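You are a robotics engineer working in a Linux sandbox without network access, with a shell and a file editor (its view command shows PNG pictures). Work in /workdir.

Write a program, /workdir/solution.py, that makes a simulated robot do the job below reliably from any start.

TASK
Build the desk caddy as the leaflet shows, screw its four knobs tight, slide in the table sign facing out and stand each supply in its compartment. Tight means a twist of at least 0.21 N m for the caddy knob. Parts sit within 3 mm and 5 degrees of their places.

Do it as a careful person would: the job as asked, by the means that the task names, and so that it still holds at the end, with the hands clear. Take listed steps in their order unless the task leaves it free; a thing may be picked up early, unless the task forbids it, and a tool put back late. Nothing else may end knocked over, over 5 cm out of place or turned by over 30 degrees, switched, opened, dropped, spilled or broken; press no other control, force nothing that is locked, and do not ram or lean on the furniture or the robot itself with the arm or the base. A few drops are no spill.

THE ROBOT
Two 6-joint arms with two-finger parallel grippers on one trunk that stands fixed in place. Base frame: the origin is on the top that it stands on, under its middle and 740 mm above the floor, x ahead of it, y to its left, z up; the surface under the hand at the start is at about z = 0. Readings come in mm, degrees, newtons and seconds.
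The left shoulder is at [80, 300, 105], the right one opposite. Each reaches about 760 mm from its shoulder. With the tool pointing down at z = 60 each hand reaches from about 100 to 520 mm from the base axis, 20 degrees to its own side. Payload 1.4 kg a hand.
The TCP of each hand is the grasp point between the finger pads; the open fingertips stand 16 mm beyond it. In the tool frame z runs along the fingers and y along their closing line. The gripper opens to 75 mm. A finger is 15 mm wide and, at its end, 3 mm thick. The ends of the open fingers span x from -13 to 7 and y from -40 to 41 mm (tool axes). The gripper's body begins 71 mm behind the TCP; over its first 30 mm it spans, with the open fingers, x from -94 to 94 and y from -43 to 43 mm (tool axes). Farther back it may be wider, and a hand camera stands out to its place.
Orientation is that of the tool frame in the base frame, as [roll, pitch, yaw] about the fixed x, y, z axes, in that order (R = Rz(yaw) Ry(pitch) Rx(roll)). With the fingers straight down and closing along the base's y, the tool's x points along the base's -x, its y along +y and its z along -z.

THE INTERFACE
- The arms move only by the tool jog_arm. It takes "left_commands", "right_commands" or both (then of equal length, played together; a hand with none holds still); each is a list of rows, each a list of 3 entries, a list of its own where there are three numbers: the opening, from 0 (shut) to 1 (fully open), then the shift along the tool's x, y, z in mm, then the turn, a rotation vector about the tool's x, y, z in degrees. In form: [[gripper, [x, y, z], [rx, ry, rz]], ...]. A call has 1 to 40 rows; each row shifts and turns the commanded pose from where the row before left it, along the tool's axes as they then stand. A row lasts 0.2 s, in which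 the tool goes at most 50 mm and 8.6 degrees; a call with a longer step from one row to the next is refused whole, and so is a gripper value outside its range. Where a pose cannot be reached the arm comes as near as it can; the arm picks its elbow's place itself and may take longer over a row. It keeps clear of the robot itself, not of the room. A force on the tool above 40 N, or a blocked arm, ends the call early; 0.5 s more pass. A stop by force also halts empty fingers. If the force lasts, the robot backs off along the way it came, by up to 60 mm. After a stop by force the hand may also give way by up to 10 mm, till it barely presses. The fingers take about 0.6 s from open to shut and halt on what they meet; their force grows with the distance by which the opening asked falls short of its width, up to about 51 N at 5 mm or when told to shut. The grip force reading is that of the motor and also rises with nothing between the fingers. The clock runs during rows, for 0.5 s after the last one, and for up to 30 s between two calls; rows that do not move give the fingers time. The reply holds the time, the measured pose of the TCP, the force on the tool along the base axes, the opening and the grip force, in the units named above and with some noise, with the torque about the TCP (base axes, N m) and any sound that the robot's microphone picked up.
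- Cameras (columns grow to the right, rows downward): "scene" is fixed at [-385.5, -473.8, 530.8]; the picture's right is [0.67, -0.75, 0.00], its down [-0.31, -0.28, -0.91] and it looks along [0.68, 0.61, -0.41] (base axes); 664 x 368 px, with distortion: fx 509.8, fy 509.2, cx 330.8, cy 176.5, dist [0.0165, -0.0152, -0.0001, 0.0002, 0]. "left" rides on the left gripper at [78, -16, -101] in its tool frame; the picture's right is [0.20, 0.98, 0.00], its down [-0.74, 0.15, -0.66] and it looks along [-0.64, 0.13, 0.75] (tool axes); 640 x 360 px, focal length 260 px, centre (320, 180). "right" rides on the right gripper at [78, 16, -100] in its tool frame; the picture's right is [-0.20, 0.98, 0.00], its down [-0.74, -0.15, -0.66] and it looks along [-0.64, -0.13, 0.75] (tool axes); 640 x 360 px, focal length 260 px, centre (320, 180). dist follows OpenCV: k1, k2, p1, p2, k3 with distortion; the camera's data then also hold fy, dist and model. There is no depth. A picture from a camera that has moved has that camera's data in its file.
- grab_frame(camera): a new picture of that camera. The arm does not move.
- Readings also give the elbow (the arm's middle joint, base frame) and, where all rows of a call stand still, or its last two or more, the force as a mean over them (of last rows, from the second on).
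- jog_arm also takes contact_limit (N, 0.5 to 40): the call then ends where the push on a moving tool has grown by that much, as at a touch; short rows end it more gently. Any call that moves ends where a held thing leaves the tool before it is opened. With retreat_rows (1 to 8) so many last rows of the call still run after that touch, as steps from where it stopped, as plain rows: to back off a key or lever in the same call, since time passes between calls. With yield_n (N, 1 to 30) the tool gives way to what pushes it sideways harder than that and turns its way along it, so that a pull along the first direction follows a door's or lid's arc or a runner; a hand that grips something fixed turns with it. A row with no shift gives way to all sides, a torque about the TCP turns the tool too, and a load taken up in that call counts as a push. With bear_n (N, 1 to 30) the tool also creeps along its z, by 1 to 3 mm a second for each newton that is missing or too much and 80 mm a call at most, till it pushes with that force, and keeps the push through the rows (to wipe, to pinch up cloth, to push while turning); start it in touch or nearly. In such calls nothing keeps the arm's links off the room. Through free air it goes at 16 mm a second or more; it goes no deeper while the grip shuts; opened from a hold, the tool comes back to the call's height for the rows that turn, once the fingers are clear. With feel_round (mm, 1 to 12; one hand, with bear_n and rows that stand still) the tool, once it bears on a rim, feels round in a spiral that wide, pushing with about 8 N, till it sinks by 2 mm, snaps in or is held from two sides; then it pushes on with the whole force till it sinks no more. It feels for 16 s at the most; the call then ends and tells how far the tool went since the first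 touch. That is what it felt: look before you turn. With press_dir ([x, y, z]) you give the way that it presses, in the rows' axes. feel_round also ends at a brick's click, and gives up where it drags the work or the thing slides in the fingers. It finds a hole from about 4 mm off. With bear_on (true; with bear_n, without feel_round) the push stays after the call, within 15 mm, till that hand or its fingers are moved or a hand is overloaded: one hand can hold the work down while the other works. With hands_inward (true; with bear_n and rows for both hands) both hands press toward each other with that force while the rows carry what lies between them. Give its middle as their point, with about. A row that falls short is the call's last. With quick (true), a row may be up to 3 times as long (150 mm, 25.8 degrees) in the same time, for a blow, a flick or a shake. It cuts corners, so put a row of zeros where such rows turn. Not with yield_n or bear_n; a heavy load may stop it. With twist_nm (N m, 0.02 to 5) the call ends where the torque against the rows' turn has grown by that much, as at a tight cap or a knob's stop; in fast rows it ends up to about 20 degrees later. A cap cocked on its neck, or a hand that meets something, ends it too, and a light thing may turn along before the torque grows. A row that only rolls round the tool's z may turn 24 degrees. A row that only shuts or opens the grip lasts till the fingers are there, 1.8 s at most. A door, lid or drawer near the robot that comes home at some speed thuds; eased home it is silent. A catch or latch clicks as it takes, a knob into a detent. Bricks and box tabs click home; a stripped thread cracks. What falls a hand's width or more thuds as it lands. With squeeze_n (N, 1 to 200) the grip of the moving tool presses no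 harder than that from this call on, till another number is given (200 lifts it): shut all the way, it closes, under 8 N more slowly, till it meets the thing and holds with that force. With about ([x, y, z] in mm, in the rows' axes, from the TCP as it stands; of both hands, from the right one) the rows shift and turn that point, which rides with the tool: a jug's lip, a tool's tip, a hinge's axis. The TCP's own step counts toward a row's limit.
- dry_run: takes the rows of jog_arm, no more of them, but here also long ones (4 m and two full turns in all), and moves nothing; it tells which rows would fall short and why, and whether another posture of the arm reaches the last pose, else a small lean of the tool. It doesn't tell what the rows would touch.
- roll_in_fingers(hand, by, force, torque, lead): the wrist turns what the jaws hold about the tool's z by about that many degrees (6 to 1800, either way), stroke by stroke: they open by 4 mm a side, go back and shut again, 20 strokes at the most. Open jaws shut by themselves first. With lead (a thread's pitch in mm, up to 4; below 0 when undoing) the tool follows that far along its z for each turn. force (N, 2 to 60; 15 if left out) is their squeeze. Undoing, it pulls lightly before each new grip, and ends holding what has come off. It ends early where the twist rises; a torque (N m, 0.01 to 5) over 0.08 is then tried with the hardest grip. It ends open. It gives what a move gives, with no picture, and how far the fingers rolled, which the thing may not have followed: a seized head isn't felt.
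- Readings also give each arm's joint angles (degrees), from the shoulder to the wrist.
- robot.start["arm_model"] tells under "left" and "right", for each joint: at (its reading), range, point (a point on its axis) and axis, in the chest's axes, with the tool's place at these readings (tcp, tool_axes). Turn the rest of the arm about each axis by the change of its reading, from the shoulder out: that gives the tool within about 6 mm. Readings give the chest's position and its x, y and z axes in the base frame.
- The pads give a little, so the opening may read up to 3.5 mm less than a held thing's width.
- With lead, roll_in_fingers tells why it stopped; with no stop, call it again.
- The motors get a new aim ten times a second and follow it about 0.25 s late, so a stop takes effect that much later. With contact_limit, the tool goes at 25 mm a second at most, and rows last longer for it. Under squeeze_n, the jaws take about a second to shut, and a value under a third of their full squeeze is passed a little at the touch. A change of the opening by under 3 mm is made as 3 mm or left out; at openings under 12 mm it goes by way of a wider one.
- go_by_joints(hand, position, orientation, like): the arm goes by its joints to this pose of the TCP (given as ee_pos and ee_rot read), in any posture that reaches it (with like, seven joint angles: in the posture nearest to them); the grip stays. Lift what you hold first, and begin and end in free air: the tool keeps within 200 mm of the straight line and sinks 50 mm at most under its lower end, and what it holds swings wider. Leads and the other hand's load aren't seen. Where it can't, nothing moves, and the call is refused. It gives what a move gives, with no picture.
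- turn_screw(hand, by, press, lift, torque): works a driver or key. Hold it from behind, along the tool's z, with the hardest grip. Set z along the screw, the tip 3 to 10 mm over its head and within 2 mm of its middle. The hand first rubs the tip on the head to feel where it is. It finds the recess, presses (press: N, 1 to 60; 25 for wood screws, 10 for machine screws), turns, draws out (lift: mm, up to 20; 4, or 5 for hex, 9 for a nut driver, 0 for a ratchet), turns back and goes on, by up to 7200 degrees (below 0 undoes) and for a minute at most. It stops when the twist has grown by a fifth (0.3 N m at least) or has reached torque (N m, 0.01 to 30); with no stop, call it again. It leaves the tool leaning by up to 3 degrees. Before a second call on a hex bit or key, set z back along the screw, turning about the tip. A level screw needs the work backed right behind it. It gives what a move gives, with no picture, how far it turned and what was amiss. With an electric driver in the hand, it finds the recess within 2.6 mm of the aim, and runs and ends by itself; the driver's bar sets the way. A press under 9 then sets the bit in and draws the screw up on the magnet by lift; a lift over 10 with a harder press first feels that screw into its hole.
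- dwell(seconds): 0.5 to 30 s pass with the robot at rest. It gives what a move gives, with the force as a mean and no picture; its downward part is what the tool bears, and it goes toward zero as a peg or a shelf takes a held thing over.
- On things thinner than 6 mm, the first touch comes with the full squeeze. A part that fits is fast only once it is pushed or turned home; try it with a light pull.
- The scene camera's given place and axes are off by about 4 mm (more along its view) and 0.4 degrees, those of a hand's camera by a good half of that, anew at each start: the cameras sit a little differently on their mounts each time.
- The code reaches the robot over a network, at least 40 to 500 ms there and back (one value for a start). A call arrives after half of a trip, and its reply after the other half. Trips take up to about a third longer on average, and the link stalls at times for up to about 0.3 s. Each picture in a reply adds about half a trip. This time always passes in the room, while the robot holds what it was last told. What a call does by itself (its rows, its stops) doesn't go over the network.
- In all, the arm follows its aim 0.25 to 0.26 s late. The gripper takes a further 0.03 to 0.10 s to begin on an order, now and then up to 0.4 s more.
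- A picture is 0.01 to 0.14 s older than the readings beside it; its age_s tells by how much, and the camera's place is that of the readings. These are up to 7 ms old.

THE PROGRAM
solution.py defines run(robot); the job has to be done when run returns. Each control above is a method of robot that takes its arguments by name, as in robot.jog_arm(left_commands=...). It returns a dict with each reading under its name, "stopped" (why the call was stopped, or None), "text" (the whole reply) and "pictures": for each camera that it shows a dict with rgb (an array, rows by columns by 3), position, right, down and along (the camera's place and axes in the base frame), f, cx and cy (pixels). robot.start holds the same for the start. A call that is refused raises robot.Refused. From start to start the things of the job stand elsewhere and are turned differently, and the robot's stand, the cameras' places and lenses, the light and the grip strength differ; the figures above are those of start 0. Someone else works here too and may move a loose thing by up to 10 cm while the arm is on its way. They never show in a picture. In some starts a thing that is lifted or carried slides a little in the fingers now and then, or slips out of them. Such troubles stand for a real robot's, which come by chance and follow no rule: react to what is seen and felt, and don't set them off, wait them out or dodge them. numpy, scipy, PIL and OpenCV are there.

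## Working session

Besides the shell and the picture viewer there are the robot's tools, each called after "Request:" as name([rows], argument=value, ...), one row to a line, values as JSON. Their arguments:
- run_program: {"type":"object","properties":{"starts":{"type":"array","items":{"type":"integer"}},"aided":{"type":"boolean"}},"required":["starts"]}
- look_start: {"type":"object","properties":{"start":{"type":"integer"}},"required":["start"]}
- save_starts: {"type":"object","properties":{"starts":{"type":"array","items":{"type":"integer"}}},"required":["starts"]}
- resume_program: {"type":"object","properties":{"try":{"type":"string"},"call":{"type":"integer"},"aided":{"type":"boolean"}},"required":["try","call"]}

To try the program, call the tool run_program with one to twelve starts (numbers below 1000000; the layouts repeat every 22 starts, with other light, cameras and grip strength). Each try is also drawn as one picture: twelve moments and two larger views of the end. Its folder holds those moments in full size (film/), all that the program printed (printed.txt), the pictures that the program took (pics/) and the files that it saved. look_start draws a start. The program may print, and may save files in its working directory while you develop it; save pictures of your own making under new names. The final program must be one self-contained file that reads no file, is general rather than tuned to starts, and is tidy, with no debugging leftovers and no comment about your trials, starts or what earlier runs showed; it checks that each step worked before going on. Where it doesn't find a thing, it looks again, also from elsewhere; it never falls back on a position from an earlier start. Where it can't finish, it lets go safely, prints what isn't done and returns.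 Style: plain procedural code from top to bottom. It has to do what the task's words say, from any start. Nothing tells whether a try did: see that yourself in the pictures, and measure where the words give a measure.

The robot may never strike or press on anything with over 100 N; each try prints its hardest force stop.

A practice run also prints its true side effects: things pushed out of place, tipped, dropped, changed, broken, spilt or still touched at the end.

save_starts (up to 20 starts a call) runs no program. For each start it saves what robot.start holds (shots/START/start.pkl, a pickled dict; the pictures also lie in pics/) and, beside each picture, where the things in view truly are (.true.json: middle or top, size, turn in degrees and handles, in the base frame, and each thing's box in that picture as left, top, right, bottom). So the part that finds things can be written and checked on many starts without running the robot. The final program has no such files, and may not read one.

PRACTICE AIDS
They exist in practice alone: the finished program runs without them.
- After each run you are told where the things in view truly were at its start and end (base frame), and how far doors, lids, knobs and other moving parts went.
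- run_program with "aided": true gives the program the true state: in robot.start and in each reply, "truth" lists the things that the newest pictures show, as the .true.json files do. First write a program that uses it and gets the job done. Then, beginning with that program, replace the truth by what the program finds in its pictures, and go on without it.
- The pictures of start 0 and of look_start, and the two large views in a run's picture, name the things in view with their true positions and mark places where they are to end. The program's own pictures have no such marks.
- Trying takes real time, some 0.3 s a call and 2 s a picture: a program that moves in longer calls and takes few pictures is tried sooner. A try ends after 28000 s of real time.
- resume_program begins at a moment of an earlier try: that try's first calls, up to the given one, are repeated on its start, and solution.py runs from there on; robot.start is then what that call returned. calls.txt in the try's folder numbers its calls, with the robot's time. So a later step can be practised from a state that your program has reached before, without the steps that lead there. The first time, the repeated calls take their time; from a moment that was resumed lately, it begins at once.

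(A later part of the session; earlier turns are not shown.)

```bash
cd /workdir; cat src/h_planning.py; cat dev/z43.py; cat dev/z44.py; ls keep576 | head; ls runs
```

```text
# ---------------------------------------------------------------- choosing hand, grasp and seat

EASY, HARDEST = 2.7, 14
WAY_OUT, WAY_BACK, SHORT, LIFT, STROKE_STEP, PRESS = 12, 28, 22, 18, 7.0, 17
CADDY_OUTLINE = np.array([(x, y, 8) for x in range(-70, 71, 20) for y in range(-70, 71, 20) if 70 in (abs(x), abs(y))], float)


def supposing(job, thing, **changes):
    """The job as it would be with the thing changed so, and that thing."""
    moved = dict(thing, **changes)
    things = [moved if t is thing else t for t in job["things"]]
    return dict(job, things=things, caddy=things[0]), moved


def tilt_of(tools):
    return np.degrees(np.arccos(np.clip(-tools[..., Z, Z], -1, 1)))


def failures_near(job, hand, q, degrees):
    """For each row of postures, how many of the earlier mishaps were this near to one of them."""
    return sum((np.abs(q - failed).max(2).min(1) < degrees for failed in job["failed at"][hand]), np.zeros(len(q)))


def forget_failures(job):
    job["failed at"] = {hand: [] for hand in SIDE}


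def strain(job, hand, tools, width, ignore=None):
    """For each row of tool poses, how near it comes to the joints' limits, to things and to earlier mishaps; infinite if too near."""
    q = joints_to_reach(job, hand, tools)
    room, gap, failures = joint_room(q).min(1), np.zeros(len(q)), failures_near(job, hand, q, 7)
    within = (room > 1) & (failures < 3)
    if within.any():
        gaps, heights = clearance(job, hand, q[within].reshape(-1, 6), width, ignore=ignore)
        gap[within] = np.minimum(gaps, 4 * heights).reshape(within.sum(), -1).min(1)
    chance = job["random"].uniform(0, min(job["troubles"], 4) / 2, len(q))
    near_limits = 1.5 * ramp(room, 16, 3) + 2 * ramp(room, 4, 1)
    near_things = (1 + job["troubles"]) * ramp(gap, 7 + min(job["troubles"], 4), 0)
    return np.where(gap > 0, near_limits + near_things + tilt_of(tools[:, 0]) / 50 + 2 * failures + chance, np.inf)


def eased(job, hand, tools, drop=0, room=6):
    """These tool poses, pitched about a point this far under the fingers where a joint would have less than this room."""
    pivot = -(np.expand_dims(drop, -1) * tools[..., Z, :3])[..., None, :]
    options = tools[..., None, :, :] @ pose(pivot, spin(Y, np.array([0, 4, -4, 8, -8, 12, -12, 16, -16, 21, -21.0]))) @ pose(-pivot)
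    best = np.minimum(joint_room(joints_to_reach(job, hand, options)), room).argmax(-1)
    return np.take_along_axis(options, best[..., None, None, None], -3)[..., 0, :, :]


def backed_off(job, hand, at, distance, drop=0):
    """Tool poses back from these along the fingers, and more upward where the camera hangs low under the hand."""
    upward = ramp(-at[..., Z, X], 0.55, 0.95)
    return eased(job, hand, at @ pose(-distance * np.stack([upward, 0 * upward, 1 - upward / 2], -1)), drop)


def drawn_up(job, hand, at, thing):
    """Tool poses after a thing is lifted and drawn back, away from the arm's root; one from a rack is only pitched about its foot."""
    out = (thing["pose"][:3, 3] - arm_root(hand)) * [1, 1, 0]
    away = pose(out / 4 * ramp(np.linalg.norm(out), 120, 90))
    return backed_off(job, hand, away @ raised(at, LIFT), 12, at[..., Z, 3] * thing["rack"])


def strain_to_take(job, hand, thing, grasps):
    at = thing["pose"] @ grasps
    before = backed_off(job, hand, at, thing["standoff"])
    eyes = (before @ job["mount"][hand])[:, None, :3, 3]
    sight_lines = eyes + np.linspace(0.3, 1, 20)[:, None] * (apply(thing["pose"], thing["marks"][0]) - eyes)
    hidden = ramp(gap_to_things(dict(job, racks=[]), sight_lines, np.zeros(20), thing), 12, 0)
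    tools = np.stack([at, before, backed_off(job, hand, at, SHORT + 5), drawn_up(job, hand, at, thing)], 1)
    lever = np.abs(grasps[:, Z, 3] - thing["marks"][0, Z]) * np.hypot(*thing["pose"][:2, Z])
    cost = strain(supposing(job, thing, margin=-3)[0], hand, tools, thing["opening"])
    return cost + hidden + askew(thing, grasps) / 8 + lever / 15


def waiting_poses(job, hand, thing, seated):
    """Tool poses over those with a thing in its seat: one where it is clear of the caddy's contents and may lean, one near the rim."""
    floor = thing["seats"][0][Z, 3]
    height = max(thing["entry"] + 20, job["caddy"]["model"]["bounds"][1][Z] + 10 - floor)
    return eased(job, hand, raised(seated, height), seated[..., Z, 3] - floor), raised(seated, thing["entry"] + 16)


def strain_to_seat(job, hand, thing, seats, grasps):
    """The strain for each seat with each grasp; the camera should see much of the caddy from over the seat."""
    tools, which = np.unique((seats[:, None] @ flattened(thing, grasps)).reshape(-1, 4, 4).round(5), axis=0, return_inverse=True)
    at, caddy = job["caddy"]["pose"] @ raised(tools, thing["release"]), job["caddy"]["pose"]
    over, near = waiting_poses(job, hand, thing, caddy @ tools)
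    swung = [turned(raised(at, 25 * (n % 2)), angle) for n, angle in enumerate(thing["swing"] + thing["swing"][-1:])]
    cost = strain(job, hand, np.stack([at, over, near] + swung, 1), thing["thickness"] + WAY_OUT)
    cost += ramp(np.linalg.norm(at[:, :2, 3] - arm_root(hand)[:2], axis=1), 380, 560)
    seen = sight_of(over @ job["mount"][hand], open_view(job, hand, thing["thickness"]), apply(caddy, CADDY_OUTLINE)) > 0
    cost += 2 * ramp(seen.mean(1), 0.5, 0.15) + np.where((tilt_of(at) > thing["steepest"]) | (seen.mean(1) < 0.15), np.inf, 0)
    return cost[which].reshape(len(seats), -1)


def is_in(thing):
    return thing["state"] in ("started", "built")


def free_seats(job, thing):
    taken = [t["seat"][:3, 3] for t in job["things"] if is_in(t) and t["name"] == thing["name"]]
    return np.array([s for s in thing["seats"] if all(np.linalg.norm(s[:3, 3] - place) > 20 for place in taken)])


def way_to_take(job, hand, thing, grasps):
    """The hand, the thing, those of the grasps by which it can take the thing, and their strain.

    The grasp in which a thing is held counts as the harder the more often it has failed.
    """
    if job["held"][hand]:
        return hand, thing, inv(thing["grip"])[None], np.full(1, 2.0 * thing["tries"])
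    cost = strain_to_take(job, hand, thing, grasps)
    return hand, thing, grasps[np.isfinite(cost)], cost[np.isfinite(cost)]


def ways_to_take(job, things, grasps="grasps"):
    """The ways in which the hands can take one of the things, the easiest first; a thing that is held goes before all."""
    pairs = [(hand, held) for hand, held in job["held"].items() if held] or [(hand, t) for hand in job["hands"] for t in things]
    ways = [way_to_take(job, hand, thing, thing[grasps]) for hand, thing in pairs]
    return sorted([way for way in ways if len(way[3])], key=lambda way: way[3].min())


def strain_left(job, thing):
    """How hard the last thing will be if it comes after this one, since the nearly full caddy has hardly a handle to slide it by."""
    left = [t for t in job["things"][1:] if not is_in(t) and t["name"] != thing["name"]]
    if len(left) != 1:
        return 0
    there = supposing(job, thing, state="loose", pose=job["caddy"]["pose"] @ thing["seats"][0], margin=0)[0]
    return np.clip(min(strain_to_seat(there, hand, left[0], left[0]["seats"], left[0]["grasps"]).min() for hand in job["hands"]) - 3, 0, 6)


def best_way(job, ways):
    """The least strain with which a thing can be built in, and the hand, thing, grasp and seat for it."""
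    best = (np.inf,)
    for hand, thing, grasps, taking in ways:
        if taking.min(initial=np.inf) < best[0]:
            seats = free_seats(job, thing)
            cost = taking + strain_to_seat(job, hand, thing, seats, grasps)
            cost += strain_left(job, thing) if cost.min() < best[0] else 0
            seat, grasp = np.unravel_index(cost.argmin(), cost.shape)
            if cost.min() < best[0]:
                best = (cost.min(), hand, thing, grasps[grasp], seats[seat])
    return best


def gap_on_table(job, points, ignore):
    """For each row of points near the table, the least gap to things, fixtures and whatever else lies about."""
    radii = np.zeros(points.shape[1])
    clutter = job["clutter"].query(points[..., :2])[0].min(1)
    return np.minimum.reduce([gap_to_things(job, points, radii, ignore), gap_to_fixtures(job, points, radii), clutter,
                              gap_to_balls(points, radii, COLUMN_BALLS[:, :3], COLUMN_BALLS[:, 3] + 25)])


def slide_path(start, goal):
    """Poses by which the caddy slides and turns from start to goal, both included."""
    shift, turn = (goal - start)[:3, 3], wrap(yaw_of(goal) - yaw_of(start))
    shares = np.linspace(0, 1, int(max(np.linalg.norm(shift) / 8, abs(turn) / 4)) + 2)
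    return pose(shares[:, None] * shift) @ turned(start, shares * turn)


def free_handles(job):
    """The hands and parts by which the caddy can be taken, with the grasps and their strain."""
    for hand in [hand for hand in job["hands"] if not job["held"][hand]]:
        for part in [t for t in job["things"] if t["state"] == "built" and len(t["handles"])]:
            grasps = part["seat"] @ part["handles"]
            at = job["caddy"]["pose"] @ grasps
            cost = strain(job, hand, np.stack([at, backed_off(job, hand, at, part["standoff"])], 1), part["opening"])
            if np.isfinite(cost).any():
                yield hand, part, grasps[np.isfinite(cost)], cost[np.isfinite(cost)]


def best_handle(job, handles, goal):
    """The least strain with which the caddy can be slid to the goal, and the hand, part and grasp for it."""
    caddy, best = job["caddy"], (np.inf,)
    path = slide_path(caddy["pose"], goal)
    gaps = gap_on_table(job, apply(path, CADDY_OUTLINE), caddy)
    if gaps.min() < min(10, gaps[0] - 1):
        return best
    for hand, part, grasps, taking in handles:
        along = np.concatenate([path[::3], [goal, raised(goal, 50)]]) @ grasps[:, None]
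        cost = taking + strain(job, hand, along, part["opening"], caddy)
        if cost.min() < best[0]:
            best = (cost.min(), hand, part, grasps[cost.argmin()])
    return best


def best_slide(job, strain_there, limit, least=0.0):
    """The best new pose for the caddy if, with the trouble of getting there, it makes a strain less than the limit."""
    caddy, handles, best = job["caddy"], list(free_handles(job)), None
    goals = shifted(caddy["pose"], 70, 35, range(-150, 151, 30 if limit < HARDEST / 2 else 15))
    steps = offset(caddy["pose"], goals)
    trouble = 1 + np.linalg.norm(steps[:, :2], axis=1) / 50 + np.abs(steps[:, 5]) / 120
    for n in np.argsort(trouble)[1:]:
        if trouble[n] + least > limit:
            break
        handle = best_handle(job, handles, goals[n])
        if np.isfinite(handle[0]):
            cost = trouble[n] + handle[0] / 3 + strain_there(supposing(job, caddy, pose=goals[n])[0])
            if cost < limit:
                limit, best = cost - 0.3, handle[1:] + (goals[n],)
    return limit, best


def strain_with_relay(job, things):
    """The least strain with which one of the things can be taken and, in another grasp if need be, built in."""
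    for _, thing, _, taking in ways_to_take(job, things)[:1]:
        grasps = thing["grasps"]
        return taking.min() + best_way(job, [(hand, thing, grasps, np.zeros(len(grasps))) for hand in job["hands"]])[0]
    return np.inf


def free_spots(job, thing, count, lying=False):
    """Poses for the thing: in its rack, or on bare parts of the table, drawn by chance."""
    if thing["rack"]:
        return turned(levelled(thing["taken at"], thing["rest"]), [0, 180])
    places = job["random"].uniform([40, -750, 0], [400, 750, 0], (40 * count, 3))
    places = places[gap_on_table(job, places[:, None] + [0, 0, 15], thing) > 55 + 30 * lying][:count]
    return pose(places, spin(Z, job["random"].uniform(0, 360, len(places)))) @ centred(thing, thing["rests"][lying])


def best_relay(job, ways, strain_there, limit, lying=False):
    """The best spot to put a thing on if, with the trouble of getting it there, that makes a strain less than the limit."""
    best = None
    for hand, thing, grasps, taking in [way for way in ways if job["held"][way[0]] or not way[1]["rack"]][:2]:
        spots = free_spots(job, thing, 300, lying)
        for spot in spots[np.argsort(np.linalg.norm((spots - job["caddy"]["pose"])[:, :2, 3], axis=1))[:150]]:
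            there, moved = supposing(dict(job, held=dict.fromkeys(SIDE)), thing, pose=spot)
            bringing = 2 + taking * (not job["held"][hand]) + strain_to_take(there, hand, moved, flattened(thing, grasps))
            if bringing.min() + 0.5 < limit:
                cost = bringing.min() + strain_there(there, moved)
                if cost < limit:
                    limit, best = cost - 0.3, (hand, thing, grasps[bringing.argmin()], spot)
    return limit, best


def strain_to_go_on(job, thing):
    return strain_with_relay(job, [thing])


def may_take(hand, q, width, room, gap):
    """Whether these postures keep this room to the joints' limits and this gap to the robot's own zones."""
    return (joint_room(q) > room) & (gap_to_zones(hand, q, width) > gap)


def best_stroke(job, knob):
    """The strain of the longest clockwise stroke round a knob on its stud, and the hand, knob and grasps along it."""
    grasps, strokes = turned(raised(knob["seat"] @ knob["grasps"][0], 1), np.arange(360, -360, -STROKE_STEP)), []
    tools = job["caddy"]["pose"] @ grasps
    for hand in job["hands"]:
        free = np.isfinite(strain(job, hand, np.stack([tools, raised(tools, knob["standoff"])], 1), knob["opening"]))
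        for force, width, room in ((0, knob["thickness"] + WAY_BACK, 9), (PRESS, knob["thickness"], 4)):
            q = pressing(job, hand, tools, force)
            free &= may_take(hand, q, width, room, 9) & (failures_near(job, hand, q[:, None], 12) == 0)
        strokes += [(50 / len(grasps[stretch]) + 0.4 * (hand != job["at work"]), hand, knob, grasps[stretch])
                    for stretch in ndimage.find_objects(ndimage.label(free)[0]) if len(grasps[stretch]) > 7]
    return min(strokes, key=lambda stroke: stroke[0], default=(np.inf,))


def tightening_plans(job, knobs):
    """Plans toward tightening the first of the knobs, the best last."""
    limit, *stroke = best_stroke(job, knobs[0])
    slide = best_slide(job, lambda there: best_stroke(there, knobs[0])[0], min(limit, HARDEST), 2)[1] if limit > 5 else None
    return [(tighten, stroke), (slide_caddy, slide)]


def easier_plans(job, ways, limit):
    """Plans to slide the caddy or to stand a thing elsewhere after which it is built in with less strain, the best last."""
    def after_slide(there):
        return best_way(there, [way_to_take(there, *way[:3]) for way in ways[:2]])[0]

    def after_relay(there, moved):
        return best_way(there, ways_to_take(there, [moved]))[0]

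    limit, slide = best_slide(job, after_slide, limit, ways[0][3].min())
    return [(slide_caddy, slide), (relay, best_relay(job, ways, after_relay, limit)[1])]


def clearing_plans(job, things):
    """Plans to get the caddy or a neighbour out of the way to one of the things, the best last."""
    def afterwards(there, *_):
        return strain_with_relay(there, things)

    neighbours = [t for t in standing_things(job)[1:] if t["name"] != things[0]["name"]
                  and np.linalg.norm((t["pose"] - things[0]["pose"])[:2, 3]) < 160]
    limit, slide = best_slide(job, afterwards, min(afterwards(job), HARDEST) + job["random"].integers(job["troubles"] + 1), 3)
    return [(slide_caddy, slide), (relay, best_relay(job, ways_to_take(job, neighbours), afterwards, limit)[1])]


def building_plans(job, things):
    """Plans toward building in one of the things, the best last."""
    ways = ways_to_take(job, things)
    limit, *way = best_way(job, ways)
    note("direct", things[0]["name"], limit)
    return [(build, way)] + (easier_plans(job, ways, min(limit, HARDEST)) if ways and limit > EASY else [])


def easiest_spot(job, hand):
    """Where the hand sets down what it holds with the least strain."""
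    spots = free_spots(job, job["held"][hand], 300)
    tools = spots @ inv(job["held"][hand]["grip"])
    cost = strain(job, hand, np.stack([raised(tools, 10), raised(tools, 50)], 1), 50)
    if not np.isfinite(cost).any():
        raise RuntimeError(f"there is no spot for the {job['held'][hand]['name']}")
    return spots[cost.argmin()]


def freeing_plans(job, _):
    """After a mishap, a plan to set down what a hand still holds."""
    return [(relay, (hand, thing, inv(thing["grip"]), easiest_spot(job, hand)))
            for hand, thing in job["held"].items() if thing and job["troubles"]]


def turning_plans(job, things):
    """A plan to lay one of the things that lies on its side where it can be stood up."""
    ways = [way for way in ways_to_take(job, things, "overhand") if is_lying(way[1])]
    return [(relay, best_relay(job, ways, strain_to_go_on, HARDEST + 6, lying=True)[1])]


def thinning_plans(job, things):
    """A plan to stand what is nearest to the caddy or to the first of the things farther off."""
    def distance(thing):
        return min(np.linalg.norm(apply(t["pose"], middle)[:2] - thing["pose"][:2, 3]) - size
                   for t, middle, size in ((job["caddy"], np.zeros(3), 70), (things[0], things[0]["marks"][0], 0)))

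    neighbours = [t for t in standing_things(job)[1:] if t is not things[0] and distance(t) < 130]
    ways = sorted(ways_to_take(job, neighbours), key=lambda way: distance(way[1]))
    return [(relay, best_relay(job, ways, lambda _, moved: 0 if distance(moved) > 130 else np.inf, HARDEST + 6)[1])]


def choose(job, things):
    """What to do next toward building in one of these things: a function and its arguments.

    Any other thing that a hand holds or that lies on the base is stood on the table first.
    Where there is no plan, postures that failed are allowed again and the things are now and then looked for anew.
    """
    started = [t for t in things if t["state"] == "started"]
    on_base = [t for t in standing_things(job) if is_lying(t) and grounded(job, apply(t["pose"], t["marks"]))[:, Z].any()]
    strays = [way for way in ways_to_take(job, on_base) if all(way[1] is not t for t in things)]
    if strays:
        planners = [lambda *_: [(relay, best_relay(job, strays, strain_to_go_on, HARDEST)[1])]]
    else:
        planners = [tightening_plans] if started else [building_plans, freeing_plans, clearing_plans, turning_plans]
    for planner in planners + [thinning_plans] * (job["troubles"] > 2):
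        for action, plan in reversed(planner(job, started or things)):
            if plan:
                note("choice", planner.__name__, action.__name__, plan[0], plan[1]["name"], *((tilt_of(plan[2]), plan[3][:3, 3], yaw_of(plan[3] @ inv(plan[1]["rest"]))) if len(plan) > 3 else [len(plan[2])]))
                return action, plan
    forget_failures(job)
    for thing in things:
        if thing["state"] == "loose" and job["troubles"] % 4 == 1:
            thing["state"] = "lost"
    raise RuntimeError(f"no hand can get on with the {things[0]['name']}")
exec(open('/workdir/dev/off.py').read())
d='/workdir/keep576/pics/'
def load(n):
    j=json.load(open(d+n+'.json'));rgb=cv2.imread(d+n+'.png')[...,::-1].copy()
    cam=pose(j['position'],Rotation.from_matrix(np.array([j['right'],j['down'],j['along']]).T).as_matrix())
    mount=pose([78,16,-100],Rotation.from_matrix(np.array([[-.2,.98,0],[-.74,-.15,-.66],[-.64,-.13,.75]]).T).as_matrix())
    return dict(rgb=rgb,focal=260.,centre=np.array([319.5,179.5]),camera=cam,hand='right',tool=cam@inv(mount),fingers=finger_model(16),free=open_view(dict(mount={'right':mount},held={'right':None}),'right',16))
job=dict(tint={});S=[load(f.split('/')[-1][:-4]) for f in sorted(glob.glob(d+'0??_right.png'))[1:11]];measure_tint(job,S);print(job['tint'])
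model=joined([(BASE,np.eye(4))]+[(POST,s) for s in POSTS[0]['seats']]+[(w['model'],w['seats'][0]) for w in WALLS])
for n in (547,550,553,556):
    v=load(f'{n}_right');v['like']=colour_maps(v['rgb'],job['tint']['right']);c=dict(model=model,pose=upright(241,13,0,-13),state='loose');B=[c,fing(v)]
    for reach,step,turns,blur in ((48,6,range(-12,13,4),5),(9,3,(-3,0,3),3)):
        P=shifted(c['pose'],reach,step,turns);c['pose']=P[outline_scores(v,B,P,blur).argmax()]
    print('caddy',fit(v,B,[30,30,20,5,5,10],stages=[(match_by_colour,14)]*2+ROUGH_TO_FINE))
    print(is_seated(dict(caddy=c,things=[c],held={'right':None}),v,dict(LOWERS[0],seat=LOWERS[0]['seats'][0]),*[LOWERS[0]['seats'][0]][:is_seated.__code__.co_argcount-3]))
exec(open('/workdir/dev/off.py').read())
import re,collections
R=collections.defaultdict(list)
def note(*a):
    if a[0]=='seated': R[a[1]].append((a[2],a[3],np.abs(a[4]).max()))
for f in sorted(glob.glob('/workdir/runs/067*/log.pkl'))[:6]:
    r=f.split('/')[-2];V={l[1]:l[2] for l in log(r) if l[0]=='view'}
    calls=sorted({int(m[1]) for m in (re.match(r'\[(\d+) \d+s\] seated',l) for l in open(rundir(r)+'/notes.txt')) if m})
    for c in calls:
        v=toview(V[c]);things=[dict(x) for x in v['things']]
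        for x in things[1:]: x['model']=[k for k in KINDS if k['name']==x['name']][0]['model']
        nxt=[k for k in sorted(V) if k>c]
        if not nxt: continue
        for x,y in zip(things,V[nxt[0]]['things']): x.update({k:y[k] for k in('state','seat','pose') if k in y})
        if any(x['state']=='lost' for x in things): continue
        job=dict(things=things,caddy=things[0],held=dict.fromkeys(SIDE));things[0]['model']=joined([(BASE,np.eye(4))]+[(t['model'],t['seat']) for t in things if is_in(t)])
        left=[[t for t in things if t['name'] in [k['name'] for k in ks] and not is_in(t)] for ks in STEPS];left=[l for l in left if l][:1]
        for t in {t['name']:t for l in left for t in l}.values():
            for s in {tuple(s[:3,3].round()):s for s in free_seats(job,t)}.values(): is_seated(job,v,t,raised(s,THREAD*bool(t['swing'])))
for k,v in R.items():
    v=np.array(v);ok=v[:,2]<4.5;print(k,len(v),'absent: share',np.sort(v[ok,0])[-4:],'colour',np.sort(v[ok,1])[-4:],'pass',((v[:,0]>.3)&(v[:,1]>.3)&ok).sum())
calls.txt
film
film.png
pics
printed.txt
solution.py
002_start1
004_start0
005_start0
006_start0
007_start0
008_start1
009_start13
009_start5
009_start6
010_start0
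011_start0
012_start0
013_start0
014_start0
015_start0
016_start0
017_start0
018_start0
019_start0
020_start0
021_start0
022_start0
023_start0
024_start0
025_start1
025_start17
025_start18
025_start3
025_start8
025_start9
026_start0
027_start0
027_start1
027_start13
028_start0
028_start1
028_start10
028_start13
028_start15
028_start3
029_start0
030_start0
031_start0
032_start110
032_start111
032_start113
032_start116
032_start120
032_start123
033_start0
034_start111
035_start0
036_start9
037_start221
037_start225
037_start227
037_start229
037_start237
037_start238
037_start239
037_start240
039_start250
039_start251
040_start267
040_start269
040_start271
040_start272
040_start281
040_start282
040_start283
040_start284
043_start0
044_start311
044_start313
044_start325
044_start326
044_start327
044_start328
045_start330
045_start331
045_start332
045_start334
045_start336
045_start339
045_start340
045_start342
045_start344
045_start346
045_start347
045_start351
046_start347
047_start347
048_start272
048_start284
049_start352
049_start354
049_start356
049_start359
049_start360
049_start363
049_start364
049_start368
050_start374
050_start377
050_start379
050_start387
050_start389
050_start390
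050_start392
050_start393
051_start397
051_start398
051_start399
051_start405
051_start409
051_start412
051_start414
051_start416
052_start18
053_start18
054_start18
055_start418
055_start419
055_start420
055_start434
055_start436
055_start438
055_start458
055_start460
056_start463
056_start465
056_start467
056_start471
056_start474
056_start478
056_start480
056_start482
057_start471
057_start482
057_start484
057_start486
057_start488
057_start490
057_start492
057_start495
058_start496
058_start497
058_start498
058_start499
058_start500
058_start501
058_start504
058_start517
059_start528
059_start529
059_start531
059_start533
059_start535
059_start537
059_start546
060_start535
060_start557
064_start1018
064_start1022
064_start1023
064_start1039
064_start1041
064_start1057
064_start535
065_start1023
066_start1023
067_start558
067_start559
067_start560
067_start561
067_start562
067_start563
067_start564
067_start565
067_start566
067_start567
067_start568
067_start569
068_start570
068_start571
068_start572
068_start573
068_start574
068_start575
068_start576
068_start577
068_start578
068_start579
068_start580
068_start584
```

```bash
cd /workdir; cat dev/m1.py; ls dev | head -100; cat tools/build.py; cat tools/ed.py; ls tools; ls runs/067_start559
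```

```text
def relink(job):
    job.setdefault('lead',dict.fromkeys(SIDE,np.zeros(6)));job.setdefault('aim known',dict.fromkeys(SIDE,False));job.setdefault('barred',{h:[] for h in SIDE})
    for t in job['things']+job['racks']: t.setdefault('margin',0);t.setdefault('missing',False)
    for t in job['things']: t.setdefault('twists',[0])
    for t in job['things'][1:]:
        k=[k for k in KINDS if k['name']==t['name']][0]
        t.update({a:b for a,b in k.items() if a!='signs'})
    job['caddy']['model']=joined([(BASE,np.eye(4))]+[(t['model'],t['seat']) for t in job['things'] if is_in(t)]) if any(is_in(t) for t in job['things']) else BASE
def main(robot):
    job=new_job(Spy(robot)) if STATE is None else restore(robot)
    if STATE is not None: relink(job)
    if STATE is not None or any(attempt(job,survey) for _ in range(3)):
        for kinds in STEPS[:globals().get('LAST',99)]:
            if not do_step(job,kinds): break
    finish_job(job)
bench.py
cal.pkl
dbg.py
drives.pkl
e1.py
e2.py
e3.py
e4.py
e5.py
e6.py
f1.py
fr1.py
fr2.py
g1.py
g2.py
g3.py
g4.py
g5.py
g6.py
g7.py
g8.py
g9.py
hooks.py
job1.pkl
job17.pkl
job3.pkl
job8.pkl
k1.py
lay.py
lib0.py
m1.py
m2.py
m3.py
m4.py
m5.py
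m6.py
m7.py
m8.py
map.py
models0.py
off.py
p1.py
r1.py
r2.py
r3.py
r4.py
replay.py
s1.py
s2.py
s3.py
sc.pkl
sc1.py
sc10.py
sc2.pkl
sc2.py
sc3.py
sc4.py
sc5.py
sc6.py
sc7.py
sc8.py
sc9.py
scfit.pkl
sim.py
stub0.py
t1.py
t10.py
t11.py
t12.py
t13.py
t14.py
t15.py
t16.py
t17.py
t18.py
t2.py
t3.py
t4.py
t5.py
t6.py
t7.py
t8.py
t9.py
txt.py
u1.py
u10.py
u11.py
u12.py
u2.py
u3.py
u4.py
u5.py
u6.py
u7.py
u8.py
u9.py
v1.py
v2.py
v3.py
v4.py
import sys,glob,zlib,base64
# build.py [dev/exp.py [RUNDIR CALL]]  -> solution.py ; without arguments the clean final file
src=''.join(open(f).read() for f in sorted(glob.glob('/workdir/src/*.py')))
if len(sys.argv)>1:
    src+='\n'+open('/workdir/dev/hooks.py').read()
    if len(sys.argv)>2:
        d=glob.glob(f'/workdir/runs/{sys.argv[2]}*')[0]
        src+=f"\nSTATE_CALL={sys.argv[3]}\nSTATE='{base64.b64encode(zlib.compress(open(f'{d}/ck_{sys.argv[3]}.pkl','rb').read())).decode()}'\n"
    else: src+='\nSTATE=None\n'
    src+=open(sys.argv[1]).read()
    src+='''
def run(robot):
    try: main(robot)
    except Exception: traceback.print_exc(file=__import__('sys').stdout)
    finally: finish()
'''
else:
    import re
    src=re.sub(r'(?m)^ *(note|checkpoint)\(.*\n','',src).rstrip()+'\n'
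compile(src,'solution.py','exec');open('/workdir/solution.py','w').write(src);print(len(src.splitlines()),'lines')
def sub(f,a,b):
    f='/workdir/src/'+f;s=open(f).read();assert s.count(a)==1,(f,s.count(a),a[:70]);open(f,'w').write(s.replace(a,b))
def cut(f,a,b,new):
    f='/workdir/src/'+f;s=open(f).read();i=s.index(a);j=s.index(b,i) if b else len(s);open(f,'w').write(s[:i]+new+s[j:])
A,B,K,C,D,L,F,G,P,S,M='a_geometry.py b_models.py bb_kinds.py c_vision.py d_motion.py e_looking.py f_survey.py g_finding.py h_planning.py i_skills.py z_main.py'.split()
build.py
crop.py
ed.py
ends.py
ev.sh
kin0.py
mont.py
nt.sh
plot.py
pr.sh
show.py
calls.txt
ck_1011.pkl
ck_1106.pkl
ck_1123.pkl
ck_1138.pkl
ck_1155.pkl
ck_1171.pkl
ck_1186.pkl
ck_1202.pkl
ck_1219.pkl
ck_1237.pkl
ck_1252.pkl
ck_145.pkl
ck_162.pkl
ck_180.pkl
ck_195.pkl
ck_213.pkl
ck_230.pkl
ck_254.pkl
ck_269.pkl
ck_285.pkl
ck_298.pkl
ck_302.pkl
ck_317.pkl
ck_337.pkl
ck_352.pkl
ck_370.pkl
ck_387.pkl
ck_407.pkl
ck_429.pkl
ck_448.pkl
ck_466.pkl
ck_470.pkl
ck_490.pkl
ck_510.pkl
ck_530.pkl
ck_547.pkl
ck_565.pkl
ck_582.pkl
ck_600.pkl
ck_615.pkl
ck_630.pkl
ck_701.pkl
ck_719.pkl
ck_732.pkl
ck_810.pkl
ck_828.pkl
ck_845.pkl
ck_936.pkl
ck_953.pkl
ck_964.pkl
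ck_977.pkl
ck_994.pkl
film
film.png
log.pkl
notes.txt
pics
printed.txt
solution.py
```

```bash
cd /workdir; grep -n "def colour_match" -B16 -A10 src/c_vision.py; grep -n '"seat"' src/*.py; cat src/bb_kinds.py | tail -70; df -h /workdir | tail -1; free -g
```

```text
230-    return (shifts[:, None] @ turned(T, turns)).reshape(-1, 4, 4)
231-
232-
233-def colour_share(view, bodies):
234-    """How much the visible part of the first body has the colours that it should have; a black lid may glare grey."""
235-    pixels = np.clip(project(view, apply(bodies[0]["pose"], bodies[0]["model"]["points"])), 0, 2 * view["centre"])
236-    (u0, v0), (u1, v1) = pixels.min(0), pixels.max(0)
237-    grid = np.stack(np.meshgrid(np.linspace(u0, u1, 30), np.linspace(v0, v1, 30)), -1).reshape(-1, 2)
238-    grid = grid[inside(view, grid)]
239-    _, who, colour = cast(bodies, view["camera"][:3, 3], rays(view, grid))
240-    mine = (who == 0) & (colour != OTHER)
241-    columns, rows = grid[mine].round().astype(int).T
242-    glare = 0.6 * likeness(view, WHITE)[rows, columns] * (colour[mine] == BLACK) * is_round(bodies[0])
243-    return np.maximum(likeness_at(view, colour[mine], rows, columns), glare).sum() / max(mine.sum(), 20)
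244-
245-
246:def colour_match(view, bodies, share):
247-    """The colour share; any round lid may glare, so one whose outline fits very well passes without its colour."""
248-    return max(colour_share(view, bodies), 0.5 * ramp(share, 0.6, 0.85) * is_round(bodies[0]))
249-
250-
src/h_planning.py:100:    taken = [t["seat"][:3, 3] for t in job["things"] if is_in(t) and t["name"] == thing["name"]]
src/h_planning.py:164:            grasps = part["seat"] @ part["handles"]
src/h_planning.py:246:    grasps, strokes = turned(raised(knob["seat"] @ knob["grasps"][0], 1), np.arange(360, -360, -STROKE_STEP)), []
src/i_skills.py:294:    job["caddy"]["model"] = joined([(BASE, np.eye(4))] + [(t["model"], t["seat"]) for t in job["things"] if is_in(t)])
src/z_main.py:41:            build_in(job, thing, thing["seat"], "started")
    """
    rests = [pose([0, 0, RACK_FLOOR * rack])] + [pose([0, 0, thickness / 2], spin(Y, 90))] * topples
    return dict(name=name, model=model, marks=np.array(marks, float), colours=set(model["colours"]) - {OTHER},
                grasps=np.array(grasps), overhand=np.array(grasps_round(marks[0][Z] - 5, 180, (-104, -90, -76, 76, 90, 104))),
                thickness=thickness, opening=thickness + way_in, seats=np.array(seats), entry=entry, count=count,
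                signs=np.zeros(look_alike), rack=rack, rests=rests, handles=np.array(handles),
                squeeze=squeeze, steepest=steepest, swing=swing, release=release, slack=slack, margin=margin,
                standoff=model["bounds"][1][Z] - grasps[0][Z, 3] + 42)


def centred(thing, rest):
    """The thing resting so, with its first mark over the origin."""
    return pose(apply(rest, thing["marks"][0]) * [-1, -1, 0]) @ rest


def rack_of(plate):
    """The part of a rack in which this plate stands."""
    reach = plate["model"]["bounds"][1][X] + 8
    return dict(model=make_model([(-reach, reach, -14, 14, -RACK_FLOOR, 13, BROWN)], step=20), pose=plate["pose"], margin=0)


def plate_marks(middle=44):
    return [(0, 0, middle)] + [(x, 0, z) for x in (-40, -15, 15, 40) for z in (36, 52)]


def wall_kind(name, colour, turn, grasps):
    handles = grasps_across(56, (-24, 24), centred=True, tilts=(0, 5, 10, 20, 30, 38)) if colour != RED else ()
    return kind(name + " wall", WALL[colour], plate_marks(), grasps, 8.8, [upright(0, 0, 0, turn) @ upright(0, -STUD, FLOOR)],
                62.6, look_alike=2, rack=True, handles=handles, slack=2.8)


def supply_kind(name, model, colour, height, x, y):
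    return kind(name, model, [(0, 0, z) for z in (55, 20, 32, 44, 98)],
                grasps_round(height, 15) + grasps_round(56, 180, (-62, -55, -45, 45, 55, 62)),
                2 * model["cylinders"][:, 2].max(), [upright(x, y, FLOOR, turn) for turn in range(0, 360, 15)], 62,
                topples=True, squeeze=15, slack=6, margin=5) | {"colours": {colour}}


RACK_FLOOR = 5.0
RACK_MARKS = [(x, y, 4) for x in (-22, 0, 22) for y in (-8, 8)]
POSTS = [kind("post", POST, [(0, 0, z) for z in (45, 30, 56)] + [(x, y, 50) for x in (-8, 8) for y in (-8, 8)],
              grasps_round(56, 90) + [grasp_at([0, 0, 59], yaw + turn, tilt, back) for yaw in range(0, 360, 90) for turn in (0, -12, 12)
                                      for tilt, back in ((-30, 13), (-35, 13), (-40, 13), (30, 4), (50, 4), (58, 4))],
              24, [upright(x, y, POCKET_FLOOR, 90 * k) for k, (x, y) in enumerate(CORNERS)], 73.5,
              count=4, look_alike=4, topples=True, handles=grasps_round(56, 90, (-30, -15, 0, 15, 30, 45)))]
WALLS = [wall_kind("red", RED, 0, grasps_across(53.5, y=2.2, centred=True))] + [
    wall_kind(name, colour, turn, grasps_across(46, y=2.2)) for name, colour, turn in
    (("yellow", YELLOW, 90), ("green", GREEN, 180), ("blue", BLUE, 270))]
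LOWERS = [kind("lower divider", LOWER, plate_marks(24), grasps_across(44), 4,
               [upright(0, 0, FLOOR, turn) for turn in (0, 180)], 62, rack=True, slack=2.8)]
UPPERS = [kind("upper divider", UPPER, plate_marks(), grasps_across(50, (-25, 25), centred=True), 4,
               [upright(0, 0, FLOOR, turn) for turn in (90, 270)], 62, rack=True, slack=2.8)]
KNOBS = [kind("knob", KNOB, [(0, 0, 8)] + [(x, y, 7) for x in (-6, 6) for y in (-6, 6)],
              [grasp_at([0, 0, height], yaw, tilt, 12) @ pose([-2, 0, 0]) for yaw in range(0, 360, 15)
               for tilt, height in ((0, 8), (20, 8), (40, 8), (-20, 9), (-30, 10), (-40, 11))], 27.6,
              [upright(x, y, RIM + 0.6, turn) for x, y in CORNERS for turn in range(0, 360, 15)], 7.4,
              count=4, steepest=5, swing=(-25, -50, -75, -100))]
SIGNS = [kind("table sign", SIGN, [(x, 0, z) for x in (0, -17, 17) for z in (42, 28)],
              [grasp_at([0, 0, 34], yaw, tilt, 17) @ pose([-4, 0, 0]) for yaw in (0, 180) for tilt in (-15, 0, 15, 30)]
              + [leaning(upright(0, 0, 0, yaw) @ grasp_at([x, 0, z], 0, tilt, 16), lean) for x, z in ((0, 41), (10, 41), (18, 42))
                 for yaw in (0, 180) for tilt in (-22, -28, -34, -39) for lean in (-9, -6, 0, 6, 9)], 3,
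              [upright(0, -58.45, 38)], 34.3, look_alike=2, rack=True, steepest=42, release=4, way_in=9)]
SUPPLIES = [supply_kind("glue bottle", BOTTLE, TEAL, 82, 25, 25),
            supply_kind("crayon tube", CRAYONS, ORANGE, 88, -25, -25),
            supply_kind("glue stick", STICK, PURPLE, 95, 25, -25),
            supply_kind("pencil tube", PENCILS, BLACK, 98, -25, 25)]
STEPS = [POSTS, WALLS, LOWERS, UPPERS, KNOBS, SIGNS] + [[supply] for supply in SUPPLIES]
KINDS = SUPPLIES + WALLS + UPPERS + LOWERS + SIGNS + POSTS + KNOBS


/dev/vda        252G   14G   68G  17% /
               total        used        free      shared  buff/cache   available
Mem:               3           0           2           0           1           3
Swap:              0           0           0
```

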